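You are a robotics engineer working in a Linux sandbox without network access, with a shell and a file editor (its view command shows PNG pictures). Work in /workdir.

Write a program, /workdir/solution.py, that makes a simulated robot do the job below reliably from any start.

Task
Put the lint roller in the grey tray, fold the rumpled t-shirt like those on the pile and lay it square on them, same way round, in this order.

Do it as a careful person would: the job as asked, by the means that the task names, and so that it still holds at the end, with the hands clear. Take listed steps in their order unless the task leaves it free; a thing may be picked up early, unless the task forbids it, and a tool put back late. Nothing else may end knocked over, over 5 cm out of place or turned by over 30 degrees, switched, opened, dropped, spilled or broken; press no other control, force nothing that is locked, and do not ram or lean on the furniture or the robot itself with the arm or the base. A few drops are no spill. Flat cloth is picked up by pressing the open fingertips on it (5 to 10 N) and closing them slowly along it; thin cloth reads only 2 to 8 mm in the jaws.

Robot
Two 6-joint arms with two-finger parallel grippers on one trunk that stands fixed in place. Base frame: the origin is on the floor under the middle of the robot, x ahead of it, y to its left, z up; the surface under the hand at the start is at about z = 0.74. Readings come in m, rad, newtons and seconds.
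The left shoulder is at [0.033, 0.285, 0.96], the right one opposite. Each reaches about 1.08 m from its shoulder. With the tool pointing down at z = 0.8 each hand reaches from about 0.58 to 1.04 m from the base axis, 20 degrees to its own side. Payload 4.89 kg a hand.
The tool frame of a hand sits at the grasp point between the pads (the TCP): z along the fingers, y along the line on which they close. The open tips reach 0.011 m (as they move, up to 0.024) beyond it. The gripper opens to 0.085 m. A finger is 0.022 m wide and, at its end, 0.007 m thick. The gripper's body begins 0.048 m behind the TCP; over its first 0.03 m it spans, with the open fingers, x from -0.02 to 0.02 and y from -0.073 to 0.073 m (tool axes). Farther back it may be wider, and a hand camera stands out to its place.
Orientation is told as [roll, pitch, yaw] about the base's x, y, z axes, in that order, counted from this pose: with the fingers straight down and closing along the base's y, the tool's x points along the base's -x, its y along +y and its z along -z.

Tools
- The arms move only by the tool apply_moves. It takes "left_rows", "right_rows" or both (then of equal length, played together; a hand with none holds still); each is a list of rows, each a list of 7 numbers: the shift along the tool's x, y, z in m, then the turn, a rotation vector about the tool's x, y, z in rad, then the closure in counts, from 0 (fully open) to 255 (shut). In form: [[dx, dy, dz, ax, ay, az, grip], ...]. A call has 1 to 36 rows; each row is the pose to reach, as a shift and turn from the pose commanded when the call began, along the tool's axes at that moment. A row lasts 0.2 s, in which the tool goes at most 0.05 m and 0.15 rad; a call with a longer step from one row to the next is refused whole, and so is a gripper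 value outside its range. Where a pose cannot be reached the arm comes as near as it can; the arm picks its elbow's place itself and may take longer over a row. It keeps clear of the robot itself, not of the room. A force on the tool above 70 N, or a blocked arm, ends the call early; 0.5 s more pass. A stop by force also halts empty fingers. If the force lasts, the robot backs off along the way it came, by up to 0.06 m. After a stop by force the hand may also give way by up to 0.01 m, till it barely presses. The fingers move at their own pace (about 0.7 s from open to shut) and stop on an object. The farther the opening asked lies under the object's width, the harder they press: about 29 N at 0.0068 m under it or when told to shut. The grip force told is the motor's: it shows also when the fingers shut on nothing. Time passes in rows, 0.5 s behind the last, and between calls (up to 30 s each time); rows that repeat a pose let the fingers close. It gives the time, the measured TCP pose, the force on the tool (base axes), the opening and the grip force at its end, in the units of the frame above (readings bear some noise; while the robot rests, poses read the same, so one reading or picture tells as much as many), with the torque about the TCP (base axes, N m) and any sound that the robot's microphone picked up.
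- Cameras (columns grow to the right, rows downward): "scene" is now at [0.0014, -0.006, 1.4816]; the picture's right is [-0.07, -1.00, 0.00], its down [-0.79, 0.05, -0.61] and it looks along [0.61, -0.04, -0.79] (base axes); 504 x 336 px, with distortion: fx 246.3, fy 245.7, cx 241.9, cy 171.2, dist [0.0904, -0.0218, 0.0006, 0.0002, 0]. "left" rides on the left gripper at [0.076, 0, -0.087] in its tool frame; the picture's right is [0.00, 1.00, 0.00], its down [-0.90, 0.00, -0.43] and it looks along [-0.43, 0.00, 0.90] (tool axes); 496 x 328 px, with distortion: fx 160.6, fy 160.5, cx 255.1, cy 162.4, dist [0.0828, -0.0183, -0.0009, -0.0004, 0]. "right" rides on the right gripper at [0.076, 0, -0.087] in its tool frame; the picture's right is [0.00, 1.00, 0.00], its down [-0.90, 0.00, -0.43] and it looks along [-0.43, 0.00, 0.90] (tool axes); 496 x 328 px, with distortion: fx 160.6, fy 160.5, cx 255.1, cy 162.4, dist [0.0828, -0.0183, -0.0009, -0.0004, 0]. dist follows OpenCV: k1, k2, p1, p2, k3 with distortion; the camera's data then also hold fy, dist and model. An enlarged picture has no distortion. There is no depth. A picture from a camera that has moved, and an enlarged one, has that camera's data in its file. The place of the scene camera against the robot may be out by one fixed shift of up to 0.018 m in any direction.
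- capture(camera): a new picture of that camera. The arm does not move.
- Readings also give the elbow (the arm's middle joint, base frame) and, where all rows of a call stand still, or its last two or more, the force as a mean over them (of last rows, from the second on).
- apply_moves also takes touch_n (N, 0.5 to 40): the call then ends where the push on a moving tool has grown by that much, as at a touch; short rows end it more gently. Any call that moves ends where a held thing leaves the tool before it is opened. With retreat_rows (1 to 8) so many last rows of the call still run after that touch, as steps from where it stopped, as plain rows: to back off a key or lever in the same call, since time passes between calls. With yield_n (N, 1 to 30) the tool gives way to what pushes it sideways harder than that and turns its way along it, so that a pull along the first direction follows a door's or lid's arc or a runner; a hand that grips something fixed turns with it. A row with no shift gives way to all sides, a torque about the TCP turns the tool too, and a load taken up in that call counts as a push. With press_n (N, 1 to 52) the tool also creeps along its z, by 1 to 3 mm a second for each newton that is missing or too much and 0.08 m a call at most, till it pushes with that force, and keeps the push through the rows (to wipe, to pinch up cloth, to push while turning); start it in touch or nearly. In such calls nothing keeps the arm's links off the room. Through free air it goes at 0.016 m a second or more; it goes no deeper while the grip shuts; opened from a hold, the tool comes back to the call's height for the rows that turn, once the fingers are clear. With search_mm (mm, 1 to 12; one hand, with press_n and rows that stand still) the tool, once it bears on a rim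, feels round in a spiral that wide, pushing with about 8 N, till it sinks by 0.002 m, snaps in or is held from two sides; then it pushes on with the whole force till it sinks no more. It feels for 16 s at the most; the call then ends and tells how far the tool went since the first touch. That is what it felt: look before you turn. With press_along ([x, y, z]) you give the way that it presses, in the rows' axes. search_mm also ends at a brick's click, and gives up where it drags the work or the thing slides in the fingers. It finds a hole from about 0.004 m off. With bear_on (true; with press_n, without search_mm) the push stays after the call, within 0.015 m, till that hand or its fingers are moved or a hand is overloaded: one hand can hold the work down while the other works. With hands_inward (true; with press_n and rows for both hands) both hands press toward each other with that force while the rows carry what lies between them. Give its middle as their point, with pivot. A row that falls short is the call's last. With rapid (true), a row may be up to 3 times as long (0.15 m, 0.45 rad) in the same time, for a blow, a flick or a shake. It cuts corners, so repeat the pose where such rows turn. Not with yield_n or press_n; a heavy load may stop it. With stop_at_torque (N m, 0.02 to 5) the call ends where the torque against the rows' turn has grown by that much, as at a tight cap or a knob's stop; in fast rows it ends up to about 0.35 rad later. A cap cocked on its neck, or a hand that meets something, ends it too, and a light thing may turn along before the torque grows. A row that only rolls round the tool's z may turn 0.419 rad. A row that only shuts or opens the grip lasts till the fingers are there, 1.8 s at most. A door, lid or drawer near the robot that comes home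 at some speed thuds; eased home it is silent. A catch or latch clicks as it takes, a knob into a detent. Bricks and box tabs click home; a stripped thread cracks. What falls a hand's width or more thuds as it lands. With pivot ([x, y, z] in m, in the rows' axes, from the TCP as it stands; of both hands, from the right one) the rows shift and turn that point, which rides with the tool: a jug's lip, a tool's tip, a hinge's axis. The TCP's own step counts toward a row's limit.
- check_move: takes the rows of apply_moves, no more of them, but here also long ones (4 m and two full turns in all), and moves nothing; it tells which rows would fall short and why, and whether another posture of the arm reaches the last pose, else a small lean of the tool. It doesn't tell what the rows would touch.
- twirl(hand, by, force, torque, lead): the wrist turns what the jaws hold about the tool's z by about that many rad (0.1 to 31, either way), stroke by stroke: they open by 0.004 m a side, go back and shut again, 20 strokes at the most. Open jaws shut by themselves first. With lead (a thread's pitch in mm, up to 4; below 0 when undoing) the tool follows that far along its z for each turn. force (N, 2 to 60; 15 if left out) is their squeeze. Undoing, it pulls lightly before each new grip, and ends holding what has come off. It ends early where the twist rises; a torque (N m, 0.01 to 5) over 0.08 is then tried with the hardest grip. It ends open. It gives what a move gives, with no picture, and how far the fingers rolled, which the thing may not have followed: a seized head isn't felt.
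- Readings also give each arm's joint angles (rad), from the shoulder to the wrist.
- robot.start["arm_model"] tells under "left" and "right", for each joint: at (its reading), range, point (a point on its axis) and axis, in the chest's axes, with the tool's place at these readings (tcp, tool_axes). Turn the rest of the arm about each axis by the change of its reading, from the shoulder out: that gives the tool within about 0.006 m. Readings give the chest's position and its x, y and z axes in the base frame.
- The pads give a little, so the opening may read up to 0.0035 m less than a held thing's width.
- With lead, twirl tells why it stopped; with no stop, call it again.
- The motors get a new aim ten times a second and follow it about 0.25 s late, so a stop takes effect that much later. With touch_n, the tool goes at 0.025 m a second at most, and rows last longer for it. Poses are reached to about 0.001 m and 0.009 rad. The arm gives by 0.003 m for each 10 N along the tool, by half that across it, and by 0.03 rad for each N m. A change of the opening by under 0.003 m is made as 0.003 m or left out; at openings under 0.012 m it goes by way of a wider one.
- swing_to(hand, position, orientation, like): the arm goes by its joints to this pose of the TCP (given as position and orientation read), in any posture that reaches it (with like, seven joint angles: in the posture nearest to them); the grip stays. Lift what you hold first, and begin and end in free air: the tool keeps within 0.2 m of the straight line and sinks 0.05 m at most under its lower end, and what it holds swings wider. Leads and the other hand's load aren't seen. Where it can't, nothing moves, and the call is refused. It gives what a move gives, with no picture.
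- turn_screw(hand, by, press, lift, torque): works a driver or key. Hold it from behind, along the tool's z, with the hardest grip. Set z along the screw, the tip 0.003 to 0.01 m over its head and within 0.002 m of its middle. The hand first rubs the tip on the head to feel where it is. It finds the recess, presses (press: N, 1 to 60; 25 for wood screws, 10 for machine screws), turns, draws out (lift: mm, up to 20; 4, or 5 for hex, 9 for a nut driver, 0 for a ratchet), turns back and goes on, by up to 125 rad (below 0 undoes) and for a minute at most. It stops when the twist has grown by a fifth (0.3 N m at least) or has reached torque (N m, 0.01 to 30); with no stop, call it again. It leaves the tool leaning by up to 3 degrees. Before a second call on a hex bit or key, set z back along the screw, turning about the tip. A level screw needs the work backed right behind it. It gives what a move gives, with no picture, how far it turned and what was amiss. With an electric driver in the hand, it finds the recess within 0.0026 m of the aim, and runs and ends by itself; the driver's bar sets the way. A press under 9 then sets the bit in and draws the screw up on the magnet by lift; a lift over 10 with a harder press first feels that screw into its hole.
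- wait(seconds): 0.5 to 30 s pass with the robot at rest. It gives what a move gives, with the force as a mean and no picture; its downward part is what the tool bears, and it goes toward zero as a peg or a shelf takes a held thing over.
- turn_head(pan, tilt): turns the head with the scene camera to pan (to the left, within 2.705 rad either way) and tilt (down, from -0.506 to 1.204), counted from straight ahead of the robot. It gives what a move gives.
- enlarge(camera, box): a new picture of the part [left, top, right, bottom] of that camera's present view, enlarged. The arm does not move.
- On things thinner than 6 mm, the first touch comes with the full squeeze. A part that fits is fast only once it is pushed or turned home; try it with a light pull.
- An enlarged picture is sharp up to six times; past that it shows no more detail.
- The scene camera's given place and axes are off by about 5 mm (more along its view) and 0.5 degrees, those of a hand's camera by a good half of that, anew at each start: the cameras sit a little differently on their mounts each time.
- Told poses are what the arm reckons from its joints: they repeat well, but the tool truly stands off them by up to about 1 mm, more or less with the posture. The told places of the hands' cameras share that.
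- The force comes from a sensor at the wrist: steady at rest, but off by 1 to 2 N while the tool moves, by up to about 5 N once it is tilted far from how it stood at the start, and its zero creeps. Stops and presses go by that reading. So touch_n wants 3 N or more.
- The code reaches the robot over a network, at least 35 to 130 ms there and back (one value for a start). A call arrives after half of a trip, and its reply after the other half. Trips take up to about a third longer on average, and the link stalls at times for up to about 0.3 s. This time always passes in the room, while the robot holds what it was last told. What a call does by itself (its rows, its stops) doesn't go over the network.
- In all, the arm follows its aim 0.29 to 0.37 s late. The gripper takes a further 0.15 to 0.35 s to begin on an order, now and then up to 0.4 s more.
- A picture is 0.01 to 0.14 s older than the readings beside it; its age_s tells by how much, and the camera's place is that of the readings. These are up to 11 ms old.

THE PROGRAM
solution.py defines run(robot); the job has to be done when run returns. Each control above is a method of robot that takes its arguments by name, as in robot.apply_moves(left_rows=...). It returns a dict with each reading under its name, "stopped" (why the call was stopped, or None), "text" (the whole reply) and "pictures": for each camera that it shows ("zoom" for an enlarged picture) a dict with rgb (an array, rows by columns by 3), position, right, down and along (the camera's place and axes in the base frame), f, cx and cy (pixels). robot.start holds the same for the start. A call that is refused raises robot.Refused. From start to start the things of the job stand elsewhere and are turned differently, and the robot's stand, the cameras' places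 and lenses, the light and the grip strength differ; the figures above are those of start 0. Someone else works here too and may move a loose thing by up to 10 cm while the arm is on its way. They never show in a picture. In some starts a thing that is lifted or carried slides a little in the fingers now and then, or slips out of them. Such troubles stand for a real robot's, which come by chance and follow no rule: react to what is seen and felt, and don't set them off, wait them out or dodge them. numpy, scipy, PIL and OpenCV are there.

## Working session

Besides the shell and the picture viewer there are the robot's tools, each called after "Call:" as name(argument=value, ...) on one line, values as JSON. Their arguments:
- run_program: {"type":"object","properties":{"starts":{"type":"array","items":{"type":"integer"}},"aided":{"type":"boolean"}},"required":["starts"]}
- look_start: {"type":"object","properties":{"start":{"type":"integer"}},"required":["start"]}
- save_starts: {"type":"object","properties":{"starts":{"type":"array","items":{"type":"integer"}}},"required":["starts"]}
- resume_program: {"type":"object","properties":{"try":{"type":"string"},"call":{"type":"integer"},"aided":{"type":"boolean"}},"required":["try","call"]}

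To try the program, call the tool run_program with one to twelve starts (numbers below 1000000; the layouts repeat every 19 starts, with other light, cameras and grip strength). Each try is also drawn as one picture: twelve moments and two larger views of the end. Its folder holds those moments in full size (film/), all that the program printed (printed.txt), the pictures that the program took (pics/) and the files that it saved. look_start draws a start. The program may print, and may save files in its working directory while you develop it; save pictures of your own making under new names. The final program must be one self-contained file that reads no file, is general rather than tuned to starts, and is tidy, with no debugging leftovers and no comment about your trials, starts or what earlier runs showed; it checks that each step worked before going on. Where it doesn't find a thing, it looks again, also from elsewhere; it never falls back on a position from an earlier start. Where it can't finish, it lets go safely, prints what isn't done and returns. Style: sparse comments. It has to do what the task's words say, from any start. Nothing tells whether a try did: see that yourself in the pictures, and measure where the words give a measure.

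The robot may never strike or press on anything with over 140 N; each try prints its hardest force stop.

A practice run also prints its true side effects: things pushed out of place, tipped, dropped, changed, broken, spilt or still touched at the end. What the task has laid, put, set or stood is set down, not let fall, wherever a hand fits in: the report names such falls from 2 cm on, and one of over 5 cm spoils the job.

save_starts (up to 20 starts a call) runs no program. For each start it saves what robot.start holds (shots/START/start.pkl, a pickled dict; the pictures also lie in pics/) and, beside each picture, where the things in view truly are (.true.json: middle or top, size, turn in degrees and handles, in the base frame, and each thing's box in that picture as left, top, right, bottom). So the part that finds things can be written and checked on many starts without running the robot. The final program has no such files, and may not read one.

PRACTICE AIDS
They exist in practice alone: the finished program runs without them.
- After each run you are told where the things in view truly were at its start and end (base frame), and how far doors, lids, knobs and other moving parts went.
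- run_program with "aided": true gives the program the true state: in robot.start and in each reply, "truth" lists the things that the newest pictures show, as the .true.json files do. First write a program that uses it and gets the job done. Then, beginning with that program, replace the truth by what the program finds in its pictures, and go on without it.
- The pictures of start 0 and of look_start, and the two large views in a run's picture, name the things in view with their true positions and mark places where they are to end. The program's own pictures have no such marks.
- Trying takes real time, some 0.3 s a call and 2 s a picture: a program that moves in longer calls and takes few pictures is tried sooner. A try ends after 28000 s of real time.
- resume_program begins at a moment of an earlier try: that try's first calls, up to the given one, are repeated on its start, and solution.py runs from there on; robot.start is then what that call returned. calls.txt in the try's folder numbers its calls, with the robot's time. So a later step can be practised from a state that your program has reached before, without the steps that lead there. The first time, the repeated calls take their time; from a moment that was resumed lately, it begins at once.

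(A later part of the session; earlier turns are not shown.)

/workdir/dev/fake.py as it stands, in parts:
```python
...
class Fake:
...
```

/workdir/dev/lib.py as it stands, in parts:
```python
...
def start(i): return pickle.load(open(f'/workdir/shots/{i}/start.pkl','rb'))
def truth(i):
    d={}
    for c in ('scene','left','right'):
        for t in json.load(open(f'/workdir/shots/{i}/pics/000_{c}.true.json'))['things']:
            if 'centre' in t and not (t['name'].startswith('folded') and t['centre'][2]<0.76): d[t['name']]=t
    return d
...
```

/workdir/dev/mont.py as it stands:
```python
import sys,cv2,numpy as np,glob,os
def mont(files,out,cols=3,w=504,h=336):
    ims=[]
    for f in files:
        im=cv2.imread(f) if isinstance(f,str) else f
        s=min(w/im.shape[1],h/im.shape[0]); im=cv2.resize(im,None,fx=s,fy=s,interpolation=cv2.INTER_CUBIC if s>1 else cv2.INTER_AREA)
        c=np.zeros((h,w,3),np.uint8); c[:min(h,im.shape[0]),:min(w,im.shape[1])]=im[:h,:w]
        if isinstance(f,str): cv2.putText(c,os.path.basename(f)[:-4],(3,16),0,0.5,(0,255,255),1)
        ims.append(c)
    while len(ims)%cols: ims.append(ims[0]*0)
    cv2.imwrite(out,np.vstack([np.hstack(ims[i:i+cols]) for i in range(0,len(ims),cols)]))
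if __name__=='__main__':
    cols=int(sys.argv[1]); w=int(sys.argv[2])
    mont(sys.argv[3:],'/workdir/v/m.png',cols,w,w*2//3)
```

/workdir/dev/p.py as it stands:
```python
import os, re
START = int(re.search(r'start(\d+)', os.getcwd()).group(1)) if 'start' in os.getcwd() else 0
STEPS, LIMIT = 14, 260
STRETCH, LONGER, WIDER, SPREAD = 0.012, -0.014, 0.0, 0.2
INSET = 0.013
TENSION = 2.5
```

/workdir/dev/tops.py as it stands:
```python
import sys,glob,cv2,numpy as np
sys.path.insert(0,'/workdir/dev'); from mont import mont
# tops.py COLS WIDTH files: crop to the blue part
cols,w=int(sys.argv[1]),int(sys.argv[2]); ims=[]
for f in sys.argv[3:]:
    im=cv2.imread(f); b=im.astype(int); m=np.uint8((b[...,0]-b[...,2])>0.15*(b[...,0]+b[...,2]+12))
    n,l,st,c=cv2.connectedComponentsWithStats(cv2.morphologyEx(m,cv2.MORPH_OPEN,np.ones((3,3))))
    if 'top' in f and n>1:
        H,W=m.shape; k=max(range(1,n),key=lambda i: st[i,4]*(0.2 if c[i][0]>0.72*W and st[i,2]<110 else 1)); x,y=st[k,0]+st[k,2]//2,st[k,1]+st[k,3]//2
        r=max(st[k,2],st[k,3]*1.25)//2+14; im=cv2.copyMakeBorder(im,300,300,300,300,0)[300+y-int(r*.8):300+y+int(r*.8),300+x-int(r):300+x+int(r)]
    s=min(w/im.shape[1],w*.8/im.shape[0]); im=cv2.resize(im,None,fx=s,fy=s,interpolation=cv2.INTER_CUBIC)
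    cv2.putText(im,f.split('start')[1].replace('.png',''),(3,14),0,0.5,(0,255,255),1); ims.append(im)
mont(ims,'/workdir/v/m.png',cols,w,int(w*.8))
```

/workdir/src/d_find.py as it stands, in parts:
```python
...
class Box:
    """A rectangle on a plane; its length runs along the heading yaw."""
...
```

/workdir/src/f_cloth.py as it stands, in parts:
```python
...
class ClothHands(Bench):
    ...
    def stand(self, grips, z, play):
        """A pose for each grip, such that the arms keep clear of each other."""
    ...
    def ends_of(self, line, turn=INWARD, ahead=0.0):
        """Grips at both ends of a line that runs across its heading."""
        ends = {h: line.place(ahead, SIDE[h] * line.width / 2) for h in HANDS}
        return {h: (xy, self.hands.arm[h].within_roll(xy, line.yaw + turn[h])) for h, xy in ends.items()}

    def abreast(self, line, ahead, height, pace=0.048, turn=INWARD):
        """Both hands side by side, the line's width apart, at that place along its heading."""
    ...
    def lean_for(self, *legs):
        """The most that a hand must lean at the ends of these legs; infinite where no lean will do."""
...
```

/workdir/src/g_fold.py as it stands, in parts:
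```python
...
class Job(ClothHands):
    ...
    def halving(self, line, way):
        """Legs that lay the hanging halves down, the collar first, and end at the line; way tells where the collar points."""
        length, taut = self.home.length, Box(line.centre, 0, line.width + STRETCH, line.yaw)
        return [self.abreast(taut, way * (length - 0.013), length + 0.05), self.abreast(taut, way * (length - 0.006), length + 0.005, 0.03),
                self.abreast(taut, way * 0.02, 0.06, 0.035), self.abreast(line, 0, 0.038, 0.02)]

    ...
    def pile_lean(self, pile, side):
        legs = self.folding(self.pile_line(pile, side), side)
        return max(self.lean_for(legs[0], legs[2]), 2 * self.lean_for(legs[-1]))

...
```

```bash
cd /workdir; python3 - <<'E'
exec(open('/workdir/dev/lib.py').read())
for i in range(19):
    T=truth(i); s=T.get('blue work t-shirt',{}); p=T.get('folded blue t-shirt',{'centre':[9,9]}); c=np.array(s['corners']) if 'corners' in s else np.zeros((4,3))
    tx,ty=T['grey tray']['centre'][:2]
    print(i,'near %.2f right %.2f left %.2f'%(tx-.215,ty-1.05,ty+.25),'pile',np.round(p['centre'][:2],2),p.get('yaw'),'shirt',np.round(s.get('centre',[0,0])[:2],2),'y',np.round([c[:,1].min(),c[:,1].max()],2),'gap %.2f'%(c[:,1].min()-p['centre'][1]-.14), 'roller',np.round(T.get('lint roller',{'centre':[9,9]})['centre'][:2],2))
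E
grep -B8 -A3 "no longer there" runs/014_start5/log.txt | cut -c1-200; ls runs | tr '\n' ' '
```

```text
0 near 0.32 right -0.85 left 0.45 pile [ 0.62 -0.58] -92.0 shirt [ 0.5 -0.1] y [-0.22  0.01] gap 0.22 roller [ 0.69 -0.33]
1 near 0.57 right -0.90 left 0.40 pile [9 9] None shirt [ 0.73 -0.14] y [-0.25 -0.03] gap -9.39 roller [ 0.81 -0.42]
2 near 0.42 right -0.35 left 0.95 pile [ 0.67 -0.17] -88.0 shirt [0.64 0.41] y [0.31 0.51] gap 0.33 roller [0.65 0.1 ]
3 near 0.37 right -0.70 left 0.60 pile [ 0.65 -0.48] -95.0 shirt [0.54 0.03] y [-0.07  0.14] gap 0.27 roller [ 0.68 -0.22]
4 near 0.32 right -0.75 left 0.55 pile [ 0.55 -0.54] -84.0 shirt [ 0.55 -0.  ] y [-0.12  0.12] gap 0.29 roller [ 0.68 -0.29]
5 near 0.42 right -0.85 left 0.45 pile [9 9] None shirt [ 0.66 -0.12] y [-0.22 -0.02] gap -9.36 roller [ 0.79 -0.33]
6 near 0.22 right -0.75 left 0.55 pile [9 9] None shirt [0.42 0.  ] y [-0.1   0.12] gap -9.24 roller [ 0.5  -0.27]
7 near 0.37 right -0.70 left 0.60 pile [ 0.68 -0.48] -80.0 shirt [0.57 0.07] y [-0.04  0.18] gap 0.31 roller [ 0.59 -0.21]
8 near 0.27 right -0.80 left 0.50 pile [9 9] None shirt [ 0.5  -0.06] y [-0.18  0.05] gap -9.32 roller [ 0.52 -0.28]
9 near 0.37 right -0.30 left 1.00 pile [ 0.64 -0.08] -88.0 shirt [0.56 0.44] y [0.32 0.56] gap 0.27 roller [0.54 0.24]
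10 near 0.32 right -0.75 left 0.55 pile [9 9] None shirt [0.5  0.02] y [-0.09  0.14] gap -9.23 roller [ 0.51 -0.28]
11 near 0.42 right -0.85 left 0.45 pile [9 9] None shirt [ 0.57 -0.1 ] y [-0.22  0.02] gap -9.36 roller [ 0.59 -0.34]
12 near 0.37 right -0.80 left 0.50 pile [ 0.66 -0.59] -88.0 shirt [ 0.53 -0.06] y [-0.17  0.05] gap 0.28 roller [ 0.74 -0.32]
13 near 0.42 right -0.85 left 0.45 pile [9 9] None shirt [ 0.67 -0.16] y [-0.27 -0.05] gap -9.41 roller [ 0.55 -0.36]
14 near 0.47 right -0.80 left 0.50 pile [ 0.7 -0.6] -88.0 shirt [ 0.64 -0.05] y [-0.17  0.07] gap 0.30 roller [ 0.84 -0.27]
15 near 0.47 right -0.60 left 0.70 pile [9 9] None shirt [0.69 0.06] y [-0.05  0.18] gap -9.19 roller [ 0.7  -0.12]
16 near 0.32 right -0.75 left 0.55 pile [9 9] None shirt [0.54 0.02] y [-0.08  0.13] gap -9.22 roller [ 0.53 -0.25]
17 near 0.37 right -0.80 left 0.50 pile [ 0.61 -0.55] -91.0 shirt [ 0.55 -0.04] y [-0.15  0.08] gap 0.25 roller [ 0.59 -0.27]
18 near 0.42 right -0.75 left 0.55 pile [9 9] None shirt [0.63 0.01] y [-0.1   0.13] gap -9.24 roller [ 0.68 -0.26]
7 apply2 r16 t10.4 R[0.744 -0.628 1.160] F[-1.0 -0.4 -0.4] o85.2 
# pile [0.735 -0.629] 0.352 0.274 -0.363 0.778 [-0.019 0.029] [[[0.735 -0.635 0.769] -90] [[0.752 -0.631 0.749] -93]]
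10 apply1 r20 t11.7 L[0.648 0.194 1.061] F[0.5 -0.2 0.8] o85.2 
# tray [[0.639 0.195] 0.298 0.128 0.855] None
# roller [0.796 -0.323] -21.62
14 apply3 r24 t13.6 L[0.449 0.449 1.140] F[-0.1 -0.1 0.5] o85.2 R[0.830 -0.337 0.927] F[-0.6 -0.9 0.2] o85.2 
15 apply3 r26 t15.0 R[0.829 -0.336 0.827] F[-0.7 0.3 0.3] o85.2 
17 apply4 r30 t17.2 R[0.829 -0.336 0.939] F[-0.6 -0.1 -0.1] o66.5 
# TROUBLE the lint roller is no longer there
18 apply2 r32 t18.9 L[0.450 0.449 1.140] F[0.0 -0.2 -0.1] o85.2 R[0.797 -0.323 1.159] F[0.0 0.0 0.1] o85.2 
19 apply3 r35 t21.1 L[0.649 0.196 1.060] F[0.2 -0.1 0.4] o85.2 
# tray [[0.639 0.193] 0.298 0.131 0.796] None
002_start0 003_start0 004_start0 004_start3 004_start4 004_start6 005_start0 005_start1 005_start15 005_start2 005_start6 005_start9 006_start0 006_start1 006_start12 006_start14 006_start18 006_start3 006_start4 006_start6 006_start7 006_start9 007_start0 008_start0 009_start0 010_start12 010_start14 010_start7 011_start0 011_start1 011_start12 011_start14 011_start15 011_start17 011_start2 011_start3 011_start5 011_start6 011_start8 011_start9 012_start10 012_start12 012_start14 012_start3 012_start4 012_start7 013_start6 014_start0 014_start1 014_start12 014_start14 014_start15 014_start17 014_start2 014_start3 014_start5 014_start6 014_start7 014_start9 015_start5 016_start5 017_start5 018_start5 019_start5 
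```

```bash
cd /workdir; cat > dev/t20.py <<'E'
exec(open('/workdir/dev/fake.py').read())
exec(open('/workdir/dev/p.py').read())
f=Fake(start(1),None); job=Job(f); job.home=Box((.85,-.69),.353,.273,0); job.pile_z=.779
np.set_printoptions(linewidth=200,precision=2,suppress=True)
ys=np.arange(-.46,0.0,.04)
print('pile lean; y',ys)
for side in (1,-1):
  for yaw in (-0.1,0,0.17):
    for x in (.6,.7,.77,.82):
        print(side,yaw,x,np.array([job.pile_lean(Box((x,y),.353,.273,yaw),side) for y in ys]))
ys=np.arange(-.3,0.6,.1)
print('halving; y',ys)
for last in (1,-1):
  for x in (.6,.7,.75,.8):
    for way in (1,-1):
        r=[]
        for y in ys:
            lay=Box((x,y),0,.4,last*np.pi/2); legs=job.halving(lay,way); r.append('%.1f/%.1f'%(job.lean_for(legs[-1]),job.lean_for(legs[0])))
        print(last,x,way,' '.join('%8s'%a for a in r))
E
python3 dev/t20.py
```

```text
pile lean; y [-0.46 -0.42 -0.38 -0.34 -0.3  -0.26 -0.22 -0.18 -0.14 -0.1  -0.06 -0.02]
1 -0.1 0.6 [ inf  inf  inf  inf  inf 1.   0.76 0.64 0.52 0.44 0.35 0.31]
1 -0.1 0.7 [ inf  inf  inf  inf  inf  inf  inf 1.   0.8  0.68 0.58 0.5 ]
1 -0.1 0.77 [ inf  inf  inf  inf  inf  inf  inf  inf  inf 0.96 0.76 0.7 ]
1 -0.1 0.82 [ inf  inf  inf  inf  inf  inf  inf  inf  inf  inf 1.04 0.84]
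1 0 0.6 [ inf  inf  inf  inf  inf 1.04 0.8  0.64 0.52 0.44 0.32 0.28]
1 0 0.7 [ inf  inf  inf  inf  inf  inf  inf 1.04 0.84 0.68 0.6  0.52]
1 0 0.77 [ inf  inf  inf  inf  inf  inf  inf  inf  inf 1.   0.8  0.68]
1 0 0.82 [ inf  inf  inf  inf  inf  inf  inf  inf  inf  inf  inf 0.92]
1 0.17 0.6 [ inf  inf  inf  inf  inf 1.04 0.8  0.68 0.56 0.44 0.36 0.24]
1 0.17 0.7 [ inf  inf  inf  inf  inf  inf  inf  inf 0.88 0.72 0.6  0.52]
1 0.17 0.77 [ inf  inf  inf  inf  inf  inf  inf  inf  inf  inf 0.88 0.76]
1 0.17 0.82 [ inf  inf  inf  inf  inf  inf  inf  inf  inf  inf  inf 1.04]
-1 -0.1 0.6 [ inf 1.07 0.84 0.64 0.48 0.32 0.2  0.16 0.2  0.28 0.32 0.36]
-1 -0.1 0.7 [ inf  inf 1.   0.76 0.6  0.48 0.36 0.4  0.44 0.48 0.56 0.6 ]
-1 -0.1 0.77 [ inf  inf  inf 1.   0.76 0.6  0.56 0.6  0.64 0.68 0.72 0.8 ]
-1 -0.1 0.82 [ inf  inf  inf  inf 0.92 0.72 0.68 0.72 0.76 0.8  0.88 0.96]
-1 0 0.6 [ inf  inf 0.91 0.71 0.55 0.4  0.28 0.16 0.2  0.28 0.32 0.4 ]
-1 0 0.7 [ inf  inf  inf 0.88 0.72 0.56 0.44 0.4  0.44 0.48 0.54 0.6 ]
-1 0 0.77 [ inf  inf  inf  inf 0.88 0.72 0.56 0.6  0.64 0.68 0.72 0.8 ]
-1 0 0.82 [ inf  inf  inf  inf  inf 0.84 0.68 0.72 0.76 0.8  0.88 0.96]
-1 0.17 0.6 [ inf  inf  inf 0.84 0.68 0.52 0.4  0.28 0.2  0.22 0.26 0.4 ]
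-1 0.17 0.7 [ inf  inf  inf  inf 0.92 0.72 0.56 0.44 0.42 0.46 0.54 0.59]
-1 0.17 0.77 [ inf  inf  inf  inf  inf 0.96 0.72 0.6  0.58 0.64 0.69 0.77]
-1 0.17 0.82 [ inf  inf  inf  inf  inf  inf 0.88 0.72 0.71 0.76 0.83 0.89]
halving; y [-0.3 -0.2 -0.1  0.   0.1  0.2  0.3  0.4  0.5]
1 0.6 1  0.0/0.3  0.0/0.5  0.0/0.7  0.0/1.1  0.0/inf  0.3/inf  0.6/inf  inf/inf  inf/inf
1 0.6 -1  0.0/inf  0.0/inf  0.0/inf  0.0/inf  0.0/0.4  0.3/0.2  0.6/0.2  inf/0.4  inf/0.5
1 0.7 1  0.1/0.6  0.1/0.8  0.1/inf  0.2/inf  0.4/inf  0.7/inf  inf/inf  inf/inf  inf/inf
1 0.7 -1  0.1/inf  0.1/inf  0.1/inf  0.2/0.7  0.4/0.4  0.7/0.4  inf/0.5  inf/0.6  inf/0.8
1 0.75 1  0.3/0.8  0.2/1.0  0.2/inf  0.4/inf  0.6/inf  inf/inf  inf/inf  inf/inf  inf/inf
1 0.75 -1  0.3/inf  0.2/inf  0.2/inf  0.4/0.5  0.6/0.4  inf/0.5  inf/0.6  inf/0.8  inf/inf
1 0.8 1  0.2/1.0  0.3/inf  0.4/inf  0.6/inf  inf/inf  inf/inf  inf/inf  inf/inf  inf/inf
1 0.8 -1  0.2/inf  0.3/inf  0.4/1.0  0.6/0.6  inf/0.6  inf/0.7  inf/0.8  inf/1.1  inf/inf
-1 0.6 1  0.6/inf  0.3/inf  0.0/inf  0.0/1.1  0.0/0.7  0.0/0.5  0.0/0.3  0.2/0.2  0.4/0.3
-1 0.6 -1  0.6/0.2  0.3/0.2  0.0/0.4  0.0/inf  0.0/inf  0.0/inf  0.0/inf  0.2/inf  0.4/inf
-1 0.7 1  inf/inf  0.7/inf  0.4/inf  0.2/inf  0.1/inf  0.1/0.8  0.1/0.6  0.2/0.4  0.5/0.3
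-1 0.7 -1  inf/0.5  0.7/0.4  0.4/0.4  0.2/0.7  0.1/inf  0.1/inf  0.1/inf  0.2/inf  0.5/inf
-1 0.75 1  inf/inf  inf/inf  0.6/inf  0.4/inf  0.2/inf  0.2/1.0  0.3/0.8  0.2/0.6  0.6/0.5
-1 0.75 -1  inf/0.6  inf/0.5  0.6/0.4  0.4/0.5  0.2/inf  0.2/inf  0.3/inf  0.2/inf  0.6/inf
-1 0.8 1  inf/inf  inf/inf  inf/inf  0.6/inf  0.4/inf  0.3/inf  0.2/1.0  0.4/0.8  inf/0.7
-1 0.8 -1  inf/0.8  inf/0.7  inf/0.6  0.6/0.6  0.4/1.0  0.3/inf  0.2/inf  0.4/inf  inf/inf
```

```bash
cd /workdir; cat > dev/t21.py <<'E'
exec(open('/workdir/dev/fake.py').read())
exec(open('/workdir/dev/p.py').read())
f=Fake(start(1),None); job=Job(f); job.home=Box((.85,-.69),.353,.273,0); job.pile_z=.779
ys=np.arange(.15,0.56,.05)
print('y',np.round(ys,2))
def ok(line):
    try: P=job.stand(job.ends_of(line),job.z,0.3)
    except Trouble: return '  - '
    return '%4.1f'%max(np.arccos(-R[2,2]) for p,R in P.values())
for w in (.4,):
  for x in (.55,.6,.65,.7,.75):
    for rot in (0,.15,.3,.45):
        print(w,x,rot,' '.join(ok(Box((x,y),0,w,rot-np.pi/2)) for y in ys),'|',' '.join('%4.1f'%job.lean_for(job.abreast(Box((x,y),0,w,rot-np.pi/2),0,.3)) for y in ys))
E
time python3 dev/t21.py
```

```text
y [0.15 0.2  0.25 0.3  0.35 0.4  0.45 0.5  0.55]
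0.4 0.55 0  0.0  0.0  0.1  0.3  0.3  0.4   -    -    -  |  0.2  0.2  0.3  0.4  0.5  0.5  0.7  0.8  1.1
0.4 0.55 0.15  0.0  0.0  0.0  0.1  0.3  0.4   -    -    -  |  0.0  0.1  0.2  0.2  0.3  0.4  0.6  0.8  1.0
0.4 0.55 0.3  0.0  0.0  0.0  0.0  0.2  0.3   -    -    -  |  0.0  0.0  0.0  0.2  0.2  0.3  0.5  0.6  0.8
0.4 0.55 0.45  0.0  0.0  0.0  0.0  0.0  0.2  0.3   -    -  |  0.0  0.0  0.0  0.0  0.1  0.2  0.3  0.5  0.7
0.4 0.6 0  0.0  0.0  0.1  0.2  0.3   -    -    -    -  |  0.2  0.2  0.3  0.4  0.5  0.6  0.8  0.9  1.1
0.4 0.6 0.15  0.0  0.0  0.0  0.0  0.2  0.3   -    -    -  |  0.0  0.2  0.2  0.3  0.4  0.5  0.6  0.8  1.0
0.4 0.6 0.3  0.0  0.0  0.0  0.0  0.0  0.3   -    -    -  |  0.0  0.0  0.1  0.2  0.2  0.3  0.5  0.7  0.9
0.4 0.6 0.45  0.0  0.0  0.0  0.0  0.0  0.0  0.2   -    -  |  0.0  0.0  0.0  0.0  0.1  0.2  0.3  0.5  0.7
0.4 0.65 0  0.0  0.0  0.1  0.2  0.2   -    -    -    -  |  0.2  0.3  0.4  0.5  0.5  0.7  0.9  1.0  inf
0.4 0.65 0.15  0.0  0.0  0.0  0.0  0.3  0.3   -    -    -  |  0.1  0.2  0.2  0.3  0.4  0.6  0.7  0.9  inf
0.4 0.65 0.3  0.0  0.0  0.0  0.0  0.0  0.1   -    -    -  |  0.0  0.0  0.1  0.2  0.2  0.4  0.5  0.7  1.0
0.4 0.65 0.45  0.0  0.0  0.0  0.0  0.0  0.0  0.1   -    -  |  0.0  0.0  0.0  0.0  0.1  0.2  0.3  0.6  0.8
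0.4 0.7 0  0.1  0.2  0.3  0.3   -    -    -    -    -  |  0.2  0.2  0.3  0.4  0.7  0.8  inf  inf  1.6
0.4 0.7 0.15  0.0  0.0  0.1  0.2  0.3   -    -    -    -  |  0.1  0.2  0.2  0.3  0.5  0.7  0.8  inf  inf
0.4 0.7 0.3  0.0  0.0  0.0  0.0  0.0  0.2   -    -    -  |  0.1  0.0  0.0  0.2  0.3  0.5  0.6  0.9  1.0
0.4 0.7 0.45  0.0  0.0  0.0  0.0  0.0  0.0  0.2  0.4   -  |  0.0  0.0  0.0  0.0  0.1  0.2  0.4  0.6  0.8
0.4 0.75 0  0.3  0.3  0.4   -    -    -    -    -    -  |  0.3  0.3  0.2  0.3  0.5  0.7  0.9  1.4  inf
0.4 0.75 0.15  0.1  0.1  0.3  0.4   -    -    -    -    -  |  0.3  0.2  0.2  0.2  0.3  0.5  0.7  1.0  1.3
0.4 0.75 0.3  0.0  0.0  0.0  0.1  0.2  0.5   -    -    -  |  0.2  0.2  0.2  0.2  0.2  0.4  0.6  0.8  1.0
0.4 0.75 0.45  0.0  0.0  0.0  0.0  0.0  0.1  0.3  0.5   -  |  0.2  0.2  0.2  0.1  0.1  0.2  0.4  0.6  0.8
real	0m11.613s
user	0m11.766s
sys	0m0.044s
```

```bash
cd /workdir; for d in runs/014_*; do echo $d $(ls $d/d*_top.png | xargs -n1 basename | tr '\n' ' '); done; cat dev/t14.py; grep -h "# state" runs/014_*/log.txt | cut -c1-150 | head -60
```

```text
runs/014_start0 d034_top.png d044_top.png d053_top.png d067_top.png d077_top.png d086_top.png d105_top.png d124_top.png d141_top.png d156_top.png
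runs/014_start1 d034_top.png d048_top.png d059_top.png d071_top.png d081_top.png d090_top.png d103_top.png d107_top.png
runs/014_start12 d046_top.png d056_top.png d065_top.png d080_top.png d090_top.png d099_top.png d113_top.png
runs/014_start14 d046_top.png d057_top.png d066_top.png d086_top.png d107_top.png d125_top.png d139_top.png
runs/014_start15 d033_top.png d043_top.png d052_top.png d065_top.png d069_top.png d079_top.png d088_top.png d101_top.png d105_top.png
runs/014_start17 d033_top.png d043_top.png d052_top.png d069_top.png d087_top.png d098_top.png d108_top.png d127_top.png d131_top.png d152_top.png
runs/014_start2 d033_top.png d044_top.png d053_top.png d070_top.png d088_top.png d106_top.png d123_top.png d139_top.png d155_top.png d171_top.png d186_top.png
runs/014_start3 d033_top.png d044_top.png d054_top.png d066_top.png d076_top.png d086_top.png d103_top.png d107_top.png d128_top.png d145_top.png d159_top.png
runs/014_start5 d043_top.png d054_top.png d063_top.png d082_top.png d103_top.png d121_top.png d135_top.png
runs/014_start6 d033_top.png d043_top.png d052_top.png d073_top.png d086_top.png d097_top.png d107_top.png d126_top.png d141_top.png
runs/014_start7 d033_top.png d044_top.png d056_top.png d066_top.png d075_top.png d090_top.png d109_top.png d130_top.png d147_top.png d160_top.png
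runs/014_start9 d033_top.png d044_top.png d054_top.png d072_top.png d093_top.png d112_top.png d127_top.png d139_top.png d147_top.png d155_top.png d165_top.png
"""see_tray / measure_pile offline on saved pictures"""
exec(open('/workdir/dev/lib.py').read())
ims=[]
for d in sorted(glob.glob('runs/011_start*'))+sorted(glob.glob('runs/012_start*')):
    R=replies(d); T={}
    for n,name,kw,o in R:
        for t in o.get('truth') or []:
            if 'centre' in t: T.setdefault(t['name'],[]).append((n,t))
    if 'grey tray' not in T: continue
    tc=np.array(T['grey tray'][0][1]['centre'][:2])
    for n,cam,p,now,_ in pics_of(d,range(1,32)):
        if n==0: continue
        if cam=='left' and p['f']<200 and norm(p['position'][:2]-tc)<0.25 and p['position'][2]<1.22:
            g=Grid(tc-.3,tc+.3,.003); top=Map(g,[p],0.768); tb=g.fill(Box(tc+(0,-.03),.42,.54,0).corners())
            tray=find_tray(top,tb); roll=find_roll(top,g.fill((tray or Box(tc,.3,.12,0)).corners(.08)))
            r=[t for m,t in T.get('lint roller',[]) if m<=n]
            print(d,n,tray and np.round([*tray.centre,tray.length,tray.width],3),roll and np.round([*roll.centre,roll.length,roll.width,np.degrees(roll.yaw)],3),r and (r[-1]['centre'],r[-1]['yaw']))
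        if cam=='zoom' or p['f']>300:
            pc=np.array([t for m,t in T['folded blue t-shirt'] if t['centre'][2]>.76][0]['centre'][:2]) if 'folded blue t-shirt' in T else None
            if pc is None: continue
            g=Grid(pc-.33,pc+.33,.002); top=Map(g,[p],.775); m=find_pile(top,g.fill(Box(pc,.53,.46,0).corners()))
            if m is None: continue
            S=Shirt(top,m); b=S.folded()
            print('   pile',d,n,b and np.round([*(b.centre-pc),b.length,b.width,np.degrees(b.yaw),S.proud(b),S.collar_left],3),round(S.miss*1e3,1),whole(top,m))
# state None None None False
# state None None None False
# state None [[0.622 -0.317] -135.6 0.613 0.002] [-1.000 [0.931 0.317] left right] False
# state None [[0.805 -0.399] -84.18 0.881 0.004] [-1.000 [0.559 0.245] left right] True
# state [0.678 0.275] None None True
# state [0.359 0.330] None None True
# state None None None False
# state None None None False
# state [0.233 0.183] None None False
# state None None None False
# state None None None False
# state None None None False
# state None None None True
# state None None None True
# state None None None False
# state None [[0.752 -0.265] -139.2 0.625 0.002] [-1.000 [1.087 0.350] left right] False
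# state None [[0.914 -0.363] -85.4 0.800 0.001] [-1.000 [0.727 0.278] left right] True
# state [0.671 0.271] None None True
# state [0.345 0.312] None None True
# state None None None False
# state None None None True
# state None None None True
# state None None None False
# state None None None False
# state None None None False
# state None [[0.682 -0.245] -138.1 0.550 0.002] [-1.000 [0.970 0.332] left right] False
# state None [[0.840 -0.344] -84.96 0.731 0.003] None True
# state None [[0.643 0.195] 137.7 0.622 0.002] [1.000 [0.988 -0.439] right left] True
# state None [[0.651 0.195] 138.2 0.625 0.002] [1.000 [0.988 -0.439] right left] True
# state None None None False
# state None None None False
# state None [[0.637 0.076] -124.2 0.625 0.001] [-1.000 [0.766 0.710] left right] False
# state None [[0.775 0.038] -86.95 0.688 0.004] [-1.000 [0.610 0.584] left right] True
# state None [[0.804 0.068] -86.88 0.787 0.003] [-1.000 [0.604 0.656] left right] False
# state None [[0.773 0.058] -91.08 0.766 0.004] [-1.000 [0.628 0.680] left right] True
# state [0.643 0.268] None None True
# state [0.353 0.325] None None True
# state [0.354 0.326] None None True
# state [0.335 0.317] None None True
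# state None None None False
# state None None None False
# state None [[0.624 0.294] 139.8 0.662 0.001] [1.000 [0.970 -0.301] right left] False
# state None [[0.625 0.279] 139.7 0.634 0.002] [1.000 [0.994 -0.325] right left] False
# state None [[0.829 0.358] 86.02 0.875 0.003] [1.000 [0.589 -0.283] right left] True
# state [0.660 0.280] None None True
# state [0.355 0.332] None None True
# state None None None False
# state None [[0.732 -0.336] -136 0.625 0.001] [-1.000 [1.045 0.305] left right] False
# state None [[0.896 -0.406] -88.51 0.847 0.002] [-1.000 [0.691 0.257] left right] True
# state [0.671 0.277] None None True
# state [0.351 0.319] None None True
# state None None None False
# state None [[0.518 -0.235] -138.4 0.625 0.002] [-1.000 [0.841 0.401] left right] False
# state None None None False
# state None [[0.489 0.095] 156.1 0.506 0.005] [1.000 [0.835 -0.394] right left] False
# state None None None False
# state None None None False
# state None None None False
# state None [[0.644 0.235] 142 0.613 0.003] [1.000 [1.006 -0.346] right left] True
# state None [[0.882 0.352] 84.5 0.878 0.004] [1.000 [0.643 -0.295] right left] False
```

```bash
cd /workdir; r=runs/014_start; python3 dev/tops.py 6 330 ${r}0/d067_top.png ${r}0/d105_top.png ${r}0/d124_top.png ${r}1/d071_top.png ${r}1/d103_top.png ${r}12/d080_top.png ${r}12/d113_top.png ${r}14/d086_top.png ${r}14/d107_top.png ${r}15/d065_top.png ${r}15/d101_top.png ${r}17/d069_top.png ${r}17/d087_top.png ${r}17/d127_top.png ${r}2/d070_top.png ${r}2/d088_top.png ${r}3/d066_top.png ${r}3/d103_top.png ${r}5/d082_top.png ${r}5/d103_top.png ${r}6/d073_top.png ${r}6/d086_top.png ${r}6/d126_top.png ${r}7/d090_top.png ${r}7/d109_top.png ${r}9/d072_top.png ${r}9/d093_top.png runs/017_start5/d10*_top.png runs/018_start5/d10*_top.png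 runs/019_start5/d106_top.png
```

```text
(no output)
```

View /workdir/v/m.png

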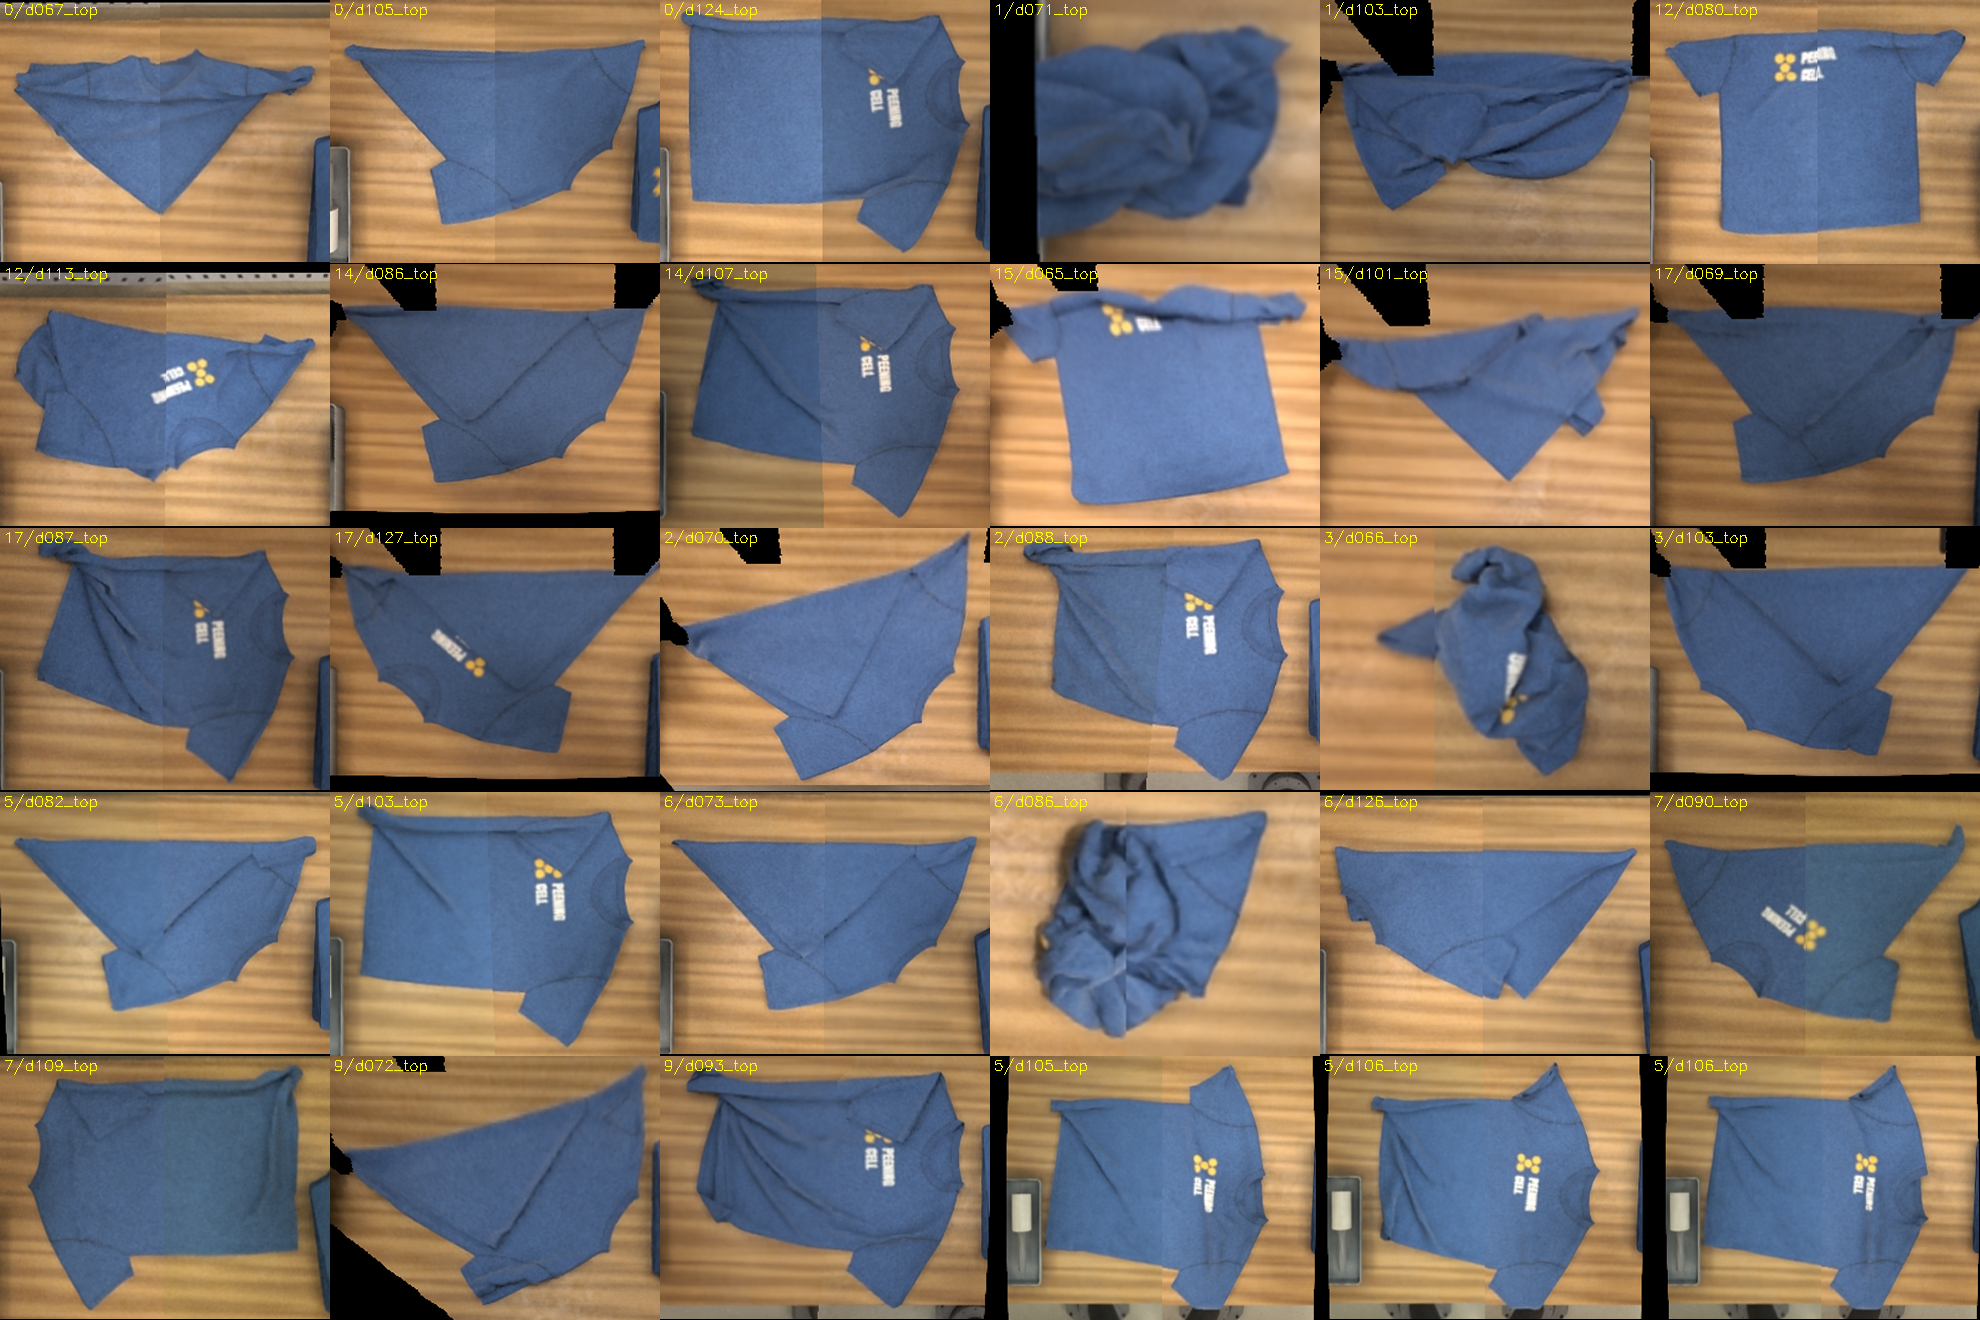

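```bash
cd /workdir; for d in runs/014_*; do echo == $d; awk '/^[0-9]/{n=$1; t=$4} /^# taut/{w=$3; f=$4; k++} /^# state/{print n, t, "taut",w,f,k, substr($0,9,60); k=0; w=""} /TROUBLE|CRASH/{print "   ",$0}' $d/log.txt | head -9| cut -c1-140; done
```

```text
== runs/014_start0
32 t49.1 taut    None None None False
65 t121.2 taut 0.729 2.450 1 None None None False
103 t197.2 taut 0.787 1.600 6 None [[0.622 -0.317] -135.6 0.613 0.002] [-1.000 [0.931 0.31
122 t235.1 taut 0.608 2.350 6 None [[0.805 -0.399] -84.18 0.881 0.004] [-1.000 [0.559 0.24
139 t264.3 taut 0.621 3.750 3 [0.678 0.275] None None True
154 t292.7 taut  3.750 0 [0.359 0.330] None None True
== runs/014_start1
32 t53.1 taut    None None None False
    # TROUBLE stopped in row 10 (left hand): the held thing left the tool; the commanded pose is now the measured one
46 t80.9 taut   0 None None None False
    # TROUBLE stopped in row 12 (left hand): the arm was blocked (arm near the other arm); the commanded pose is now the measured one
69 t130.3 taut   0 [0.233 0.183] None None False
102 t202.4 taut 0.729 1.450 1 None None None False
105 t206.8 taut  1.450 0 None None None False
    # CRASH Traceback (most recent call last):
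== runs/014_start12
    # TROUBLE stopped in row 9 (right hand): the held thing left the tool; the commanded pose is now the measured one
44 t67.8 taut    None None None False
78 t140.4 taut 0.737 1.850 2 None None None True
111 t216.4 taut 0.729 2.700 1 None None None True
    # CRASH Traceback (most recent call last):
== runs/014_start14
    # TROUBLE stopped in row 9 (right hand): the held thing left the tool; the commanded pose is now the measured one
44 t67.1 taut    None None None False
85 t150.3 taut 0.810 1.550 7 None [[0.752 -0.265] -139.2 0.625 0.002] [-1.000 [1.087 0.35
105 t190.1 taut 0.601 2.500 7 None [[0.914 -0.363] -85.4 0.800 0.001] [-1.000 [0.727 0.278
123 t226.3 taut 0.632 5.450 4 [0.671 0.271] None None True
137 t252.4 taut  5.450 0 [0.345 0.312] None None True
    # TROUBLE the pile is not in sight
    # CRASH Traceback (most recent call last):
== runs/014_start15
31 t46.1 taut    None None None False
64 t121.4 taut 0.729 2.908 1 None None None True
67 t125.8 taut  2.908 0 None None None True
100 t202.5 taut 0.729 2.223 1 None None None False
103 t208.0 taut  2.223 0 None None None False
    # CRASH Traceback (most recent call last):
== runs/014_start17
31 t45.1 taut    None None None False
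68 t119.0 taut 0.773 1.400 5 None [[0.682 -0.245] -138.1 0.550 0.002] [-1.000 [0.970 0.33
85 t147.2 taut 0.564 2.650 5 None [[0.840 -0.344] -84.96 0.731 0.003] None True
126 t235.2 taut 0.800 1.450 7 None [[0.643 0.195] 137.7 0.622 0.002] [1.000 [0.988 -0.439]
129 t240.4 taut  1.450 0 None [[0.651 0.195] 138.2 0.625 0.002] [1.000 [0.988 -0.439]
150 t275.8 taut 0.631 2.250 7 None None None False
    # CRASH Traceback (most recent call last):
== runs/014_start2
31 t49.2 taut    None None None False
69 t135.1 taut 0.768 1.720 4 None [[0.637 0.076] -124.2 0.625 0.001] [-1.000 [0.766 0.710
86 t167.6 taut 0.567 2.450 4 None [[0.775 0.038] -86.95 0.688 0.004] [-1.000 [0.610 0.584
    # TROUBLE the right hand cannot reach [0.98 0.13 0.79]
104 t198.2 taut 0.523 2.300 2 None [[0.804 0.068] -86.88 0.787 0.003] [-1.000 [0.604 0.656
121 t233.6 taut 0.555 2.900 3 None [[0.773 0.058] -91.08 0.766 0.004] [-1.000 [0.628 0.680
137 t260.5 taut 0.583 3.707 3 [0.643 0.268] None None True
153 t291.1 taut  3.707 0 [0.353 0.325] None None True
    # TROUBLE the left hand does not hold the shirt
== runs/014_start3
31 t47.3 taut    None None None False
    # TROUBLE stopped in row 3 (left hand): the held thing left the tool; the commanded pose is now the measured one
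64 t121.2 taut   0 None None None False
102 t203.7 taut 0.789 1.650 5 None [[0.624 0.294] 139.8 0.662 0.001] [1.000 [0.970 -0.301]
105 t208.1 taut  1.650 0 None [[0.625 0.279] 139.7 0.634 0.002] [1.000 [0.994 -0.325]
126 t246.5 taut 0.626 2.850 7 None [[0.829 0.358] 86.02 0.875 0.003] [1.000 [0.589 -0.283]
143 t274.1 taut 0.609 3.600 3 [0.660 0.280] None None True
157 t301.6 taut  3.600 0 [0.355 0.332] None None True
    # CRASH Traceback (most recent call last):
== runs/014_start5
    # TROUBLE the lint roller is no longer there
41 t59.5 taut    None None None False
80 t159.5 taut 0.795 1.450 6 None [[0.732 -0.336] -136 0.625 0.001] [-1.000 [1.045 0.305]
101 t201.1 taut 0.631 2.350 7 None [[0.896 -0.406] -88.51 0.847 0.002] [-1.000 [0.691 0.25
119 t231.4 taut 0.629 4.900 3 [0.671 0.277] None None True
133 t258.5 taut  4.900 0 [0.351 0.319] None None True
    # CRASH Traceback (most recent call last):
== runs/014_start6
31 t46.7 taut    None None None False
71 t130.5 taut 0.806 1.650 7 None [[0.518 -0.235] -138.4 0.625 0.002] [-1.000 [0.841 0.40
    # TROUBLE stopped in row 8 (right hand): the held thing left the tool; the commanded pose is now the measured one
84 t158.8 taut  1.650 0 None None None False
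124 t243.2 taut 0.776 1.400 6 None [[0.489 0.095] 156.1 0.506 0.005] [1.000 [0.835 -0.394]
    # TROUBLE stopped in row 1 (left hand): the held thing left the tool; the commanded pose is now the measured one
139 t279.4 taut  1.400 0 None None None False
    # CRASH Traceback (most recent call last):
== runs/014_start7
31 t44.6 taut    None None None False
    # TROUBLE stopped in row 23 (right hand): the held thing left the tool; the commanded pose is now the measured one
54 t99.1 taut   0 None None None False
88 t170.7 taut 0.737 1.450 2 None [[0.644 0.235] 142 0.613 0.003] [1.000 [1.006 -0.346] r
107 t204.0 taut 0.594 2.850 6 None [[0.882 0.352] 84.5 0.878 0.004] [1.000 [0.643 -0.295] 
128 t239.7 taut 0.634 2.650 7 None [[0.897 0.378] 85.27 0.912 0.004] [1.000 [0.598 -0.277]
145 t267.7 taut 0.628 4.700 3 [0.675 0.275] None None True
    # TROUBLE stopped in row 11 (left hand): the held thing left the tool; the commanded pose is now the measured one
158 t293.9 taut  4.700 0 None None None True
== runs/014_start9
31 t46.4 taut    None None None False
71 t136.0 taut 0.783 1.665 6 None [[0.605 0.127] -120.3 0.644 0.002] [-1.000 [0.775 0.818
91 t171.4 taut 0.626 2.450 7 None [[0.725 0.097] -89.59 0.781 0.002] [-1.000 [0.574 0.704
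110 t210.4 taut 0.623 3.042 4 [0.667 0.268] None None True
125 t239.7 taut  3.042 0 [0.352 0.334] None None True
    # TROUBLE the left hand does not hold the shirt
137 t274.5 taut  3.042 0 [0.357 0.329] None None True
    # TROUBLE stopped in row 4 (left hand): the force on the tool passed its limit at 70 N (the readings are from after the stop); the comma
145 t286.7 taut  3.042 0 [0.359 0.328] None None True
```

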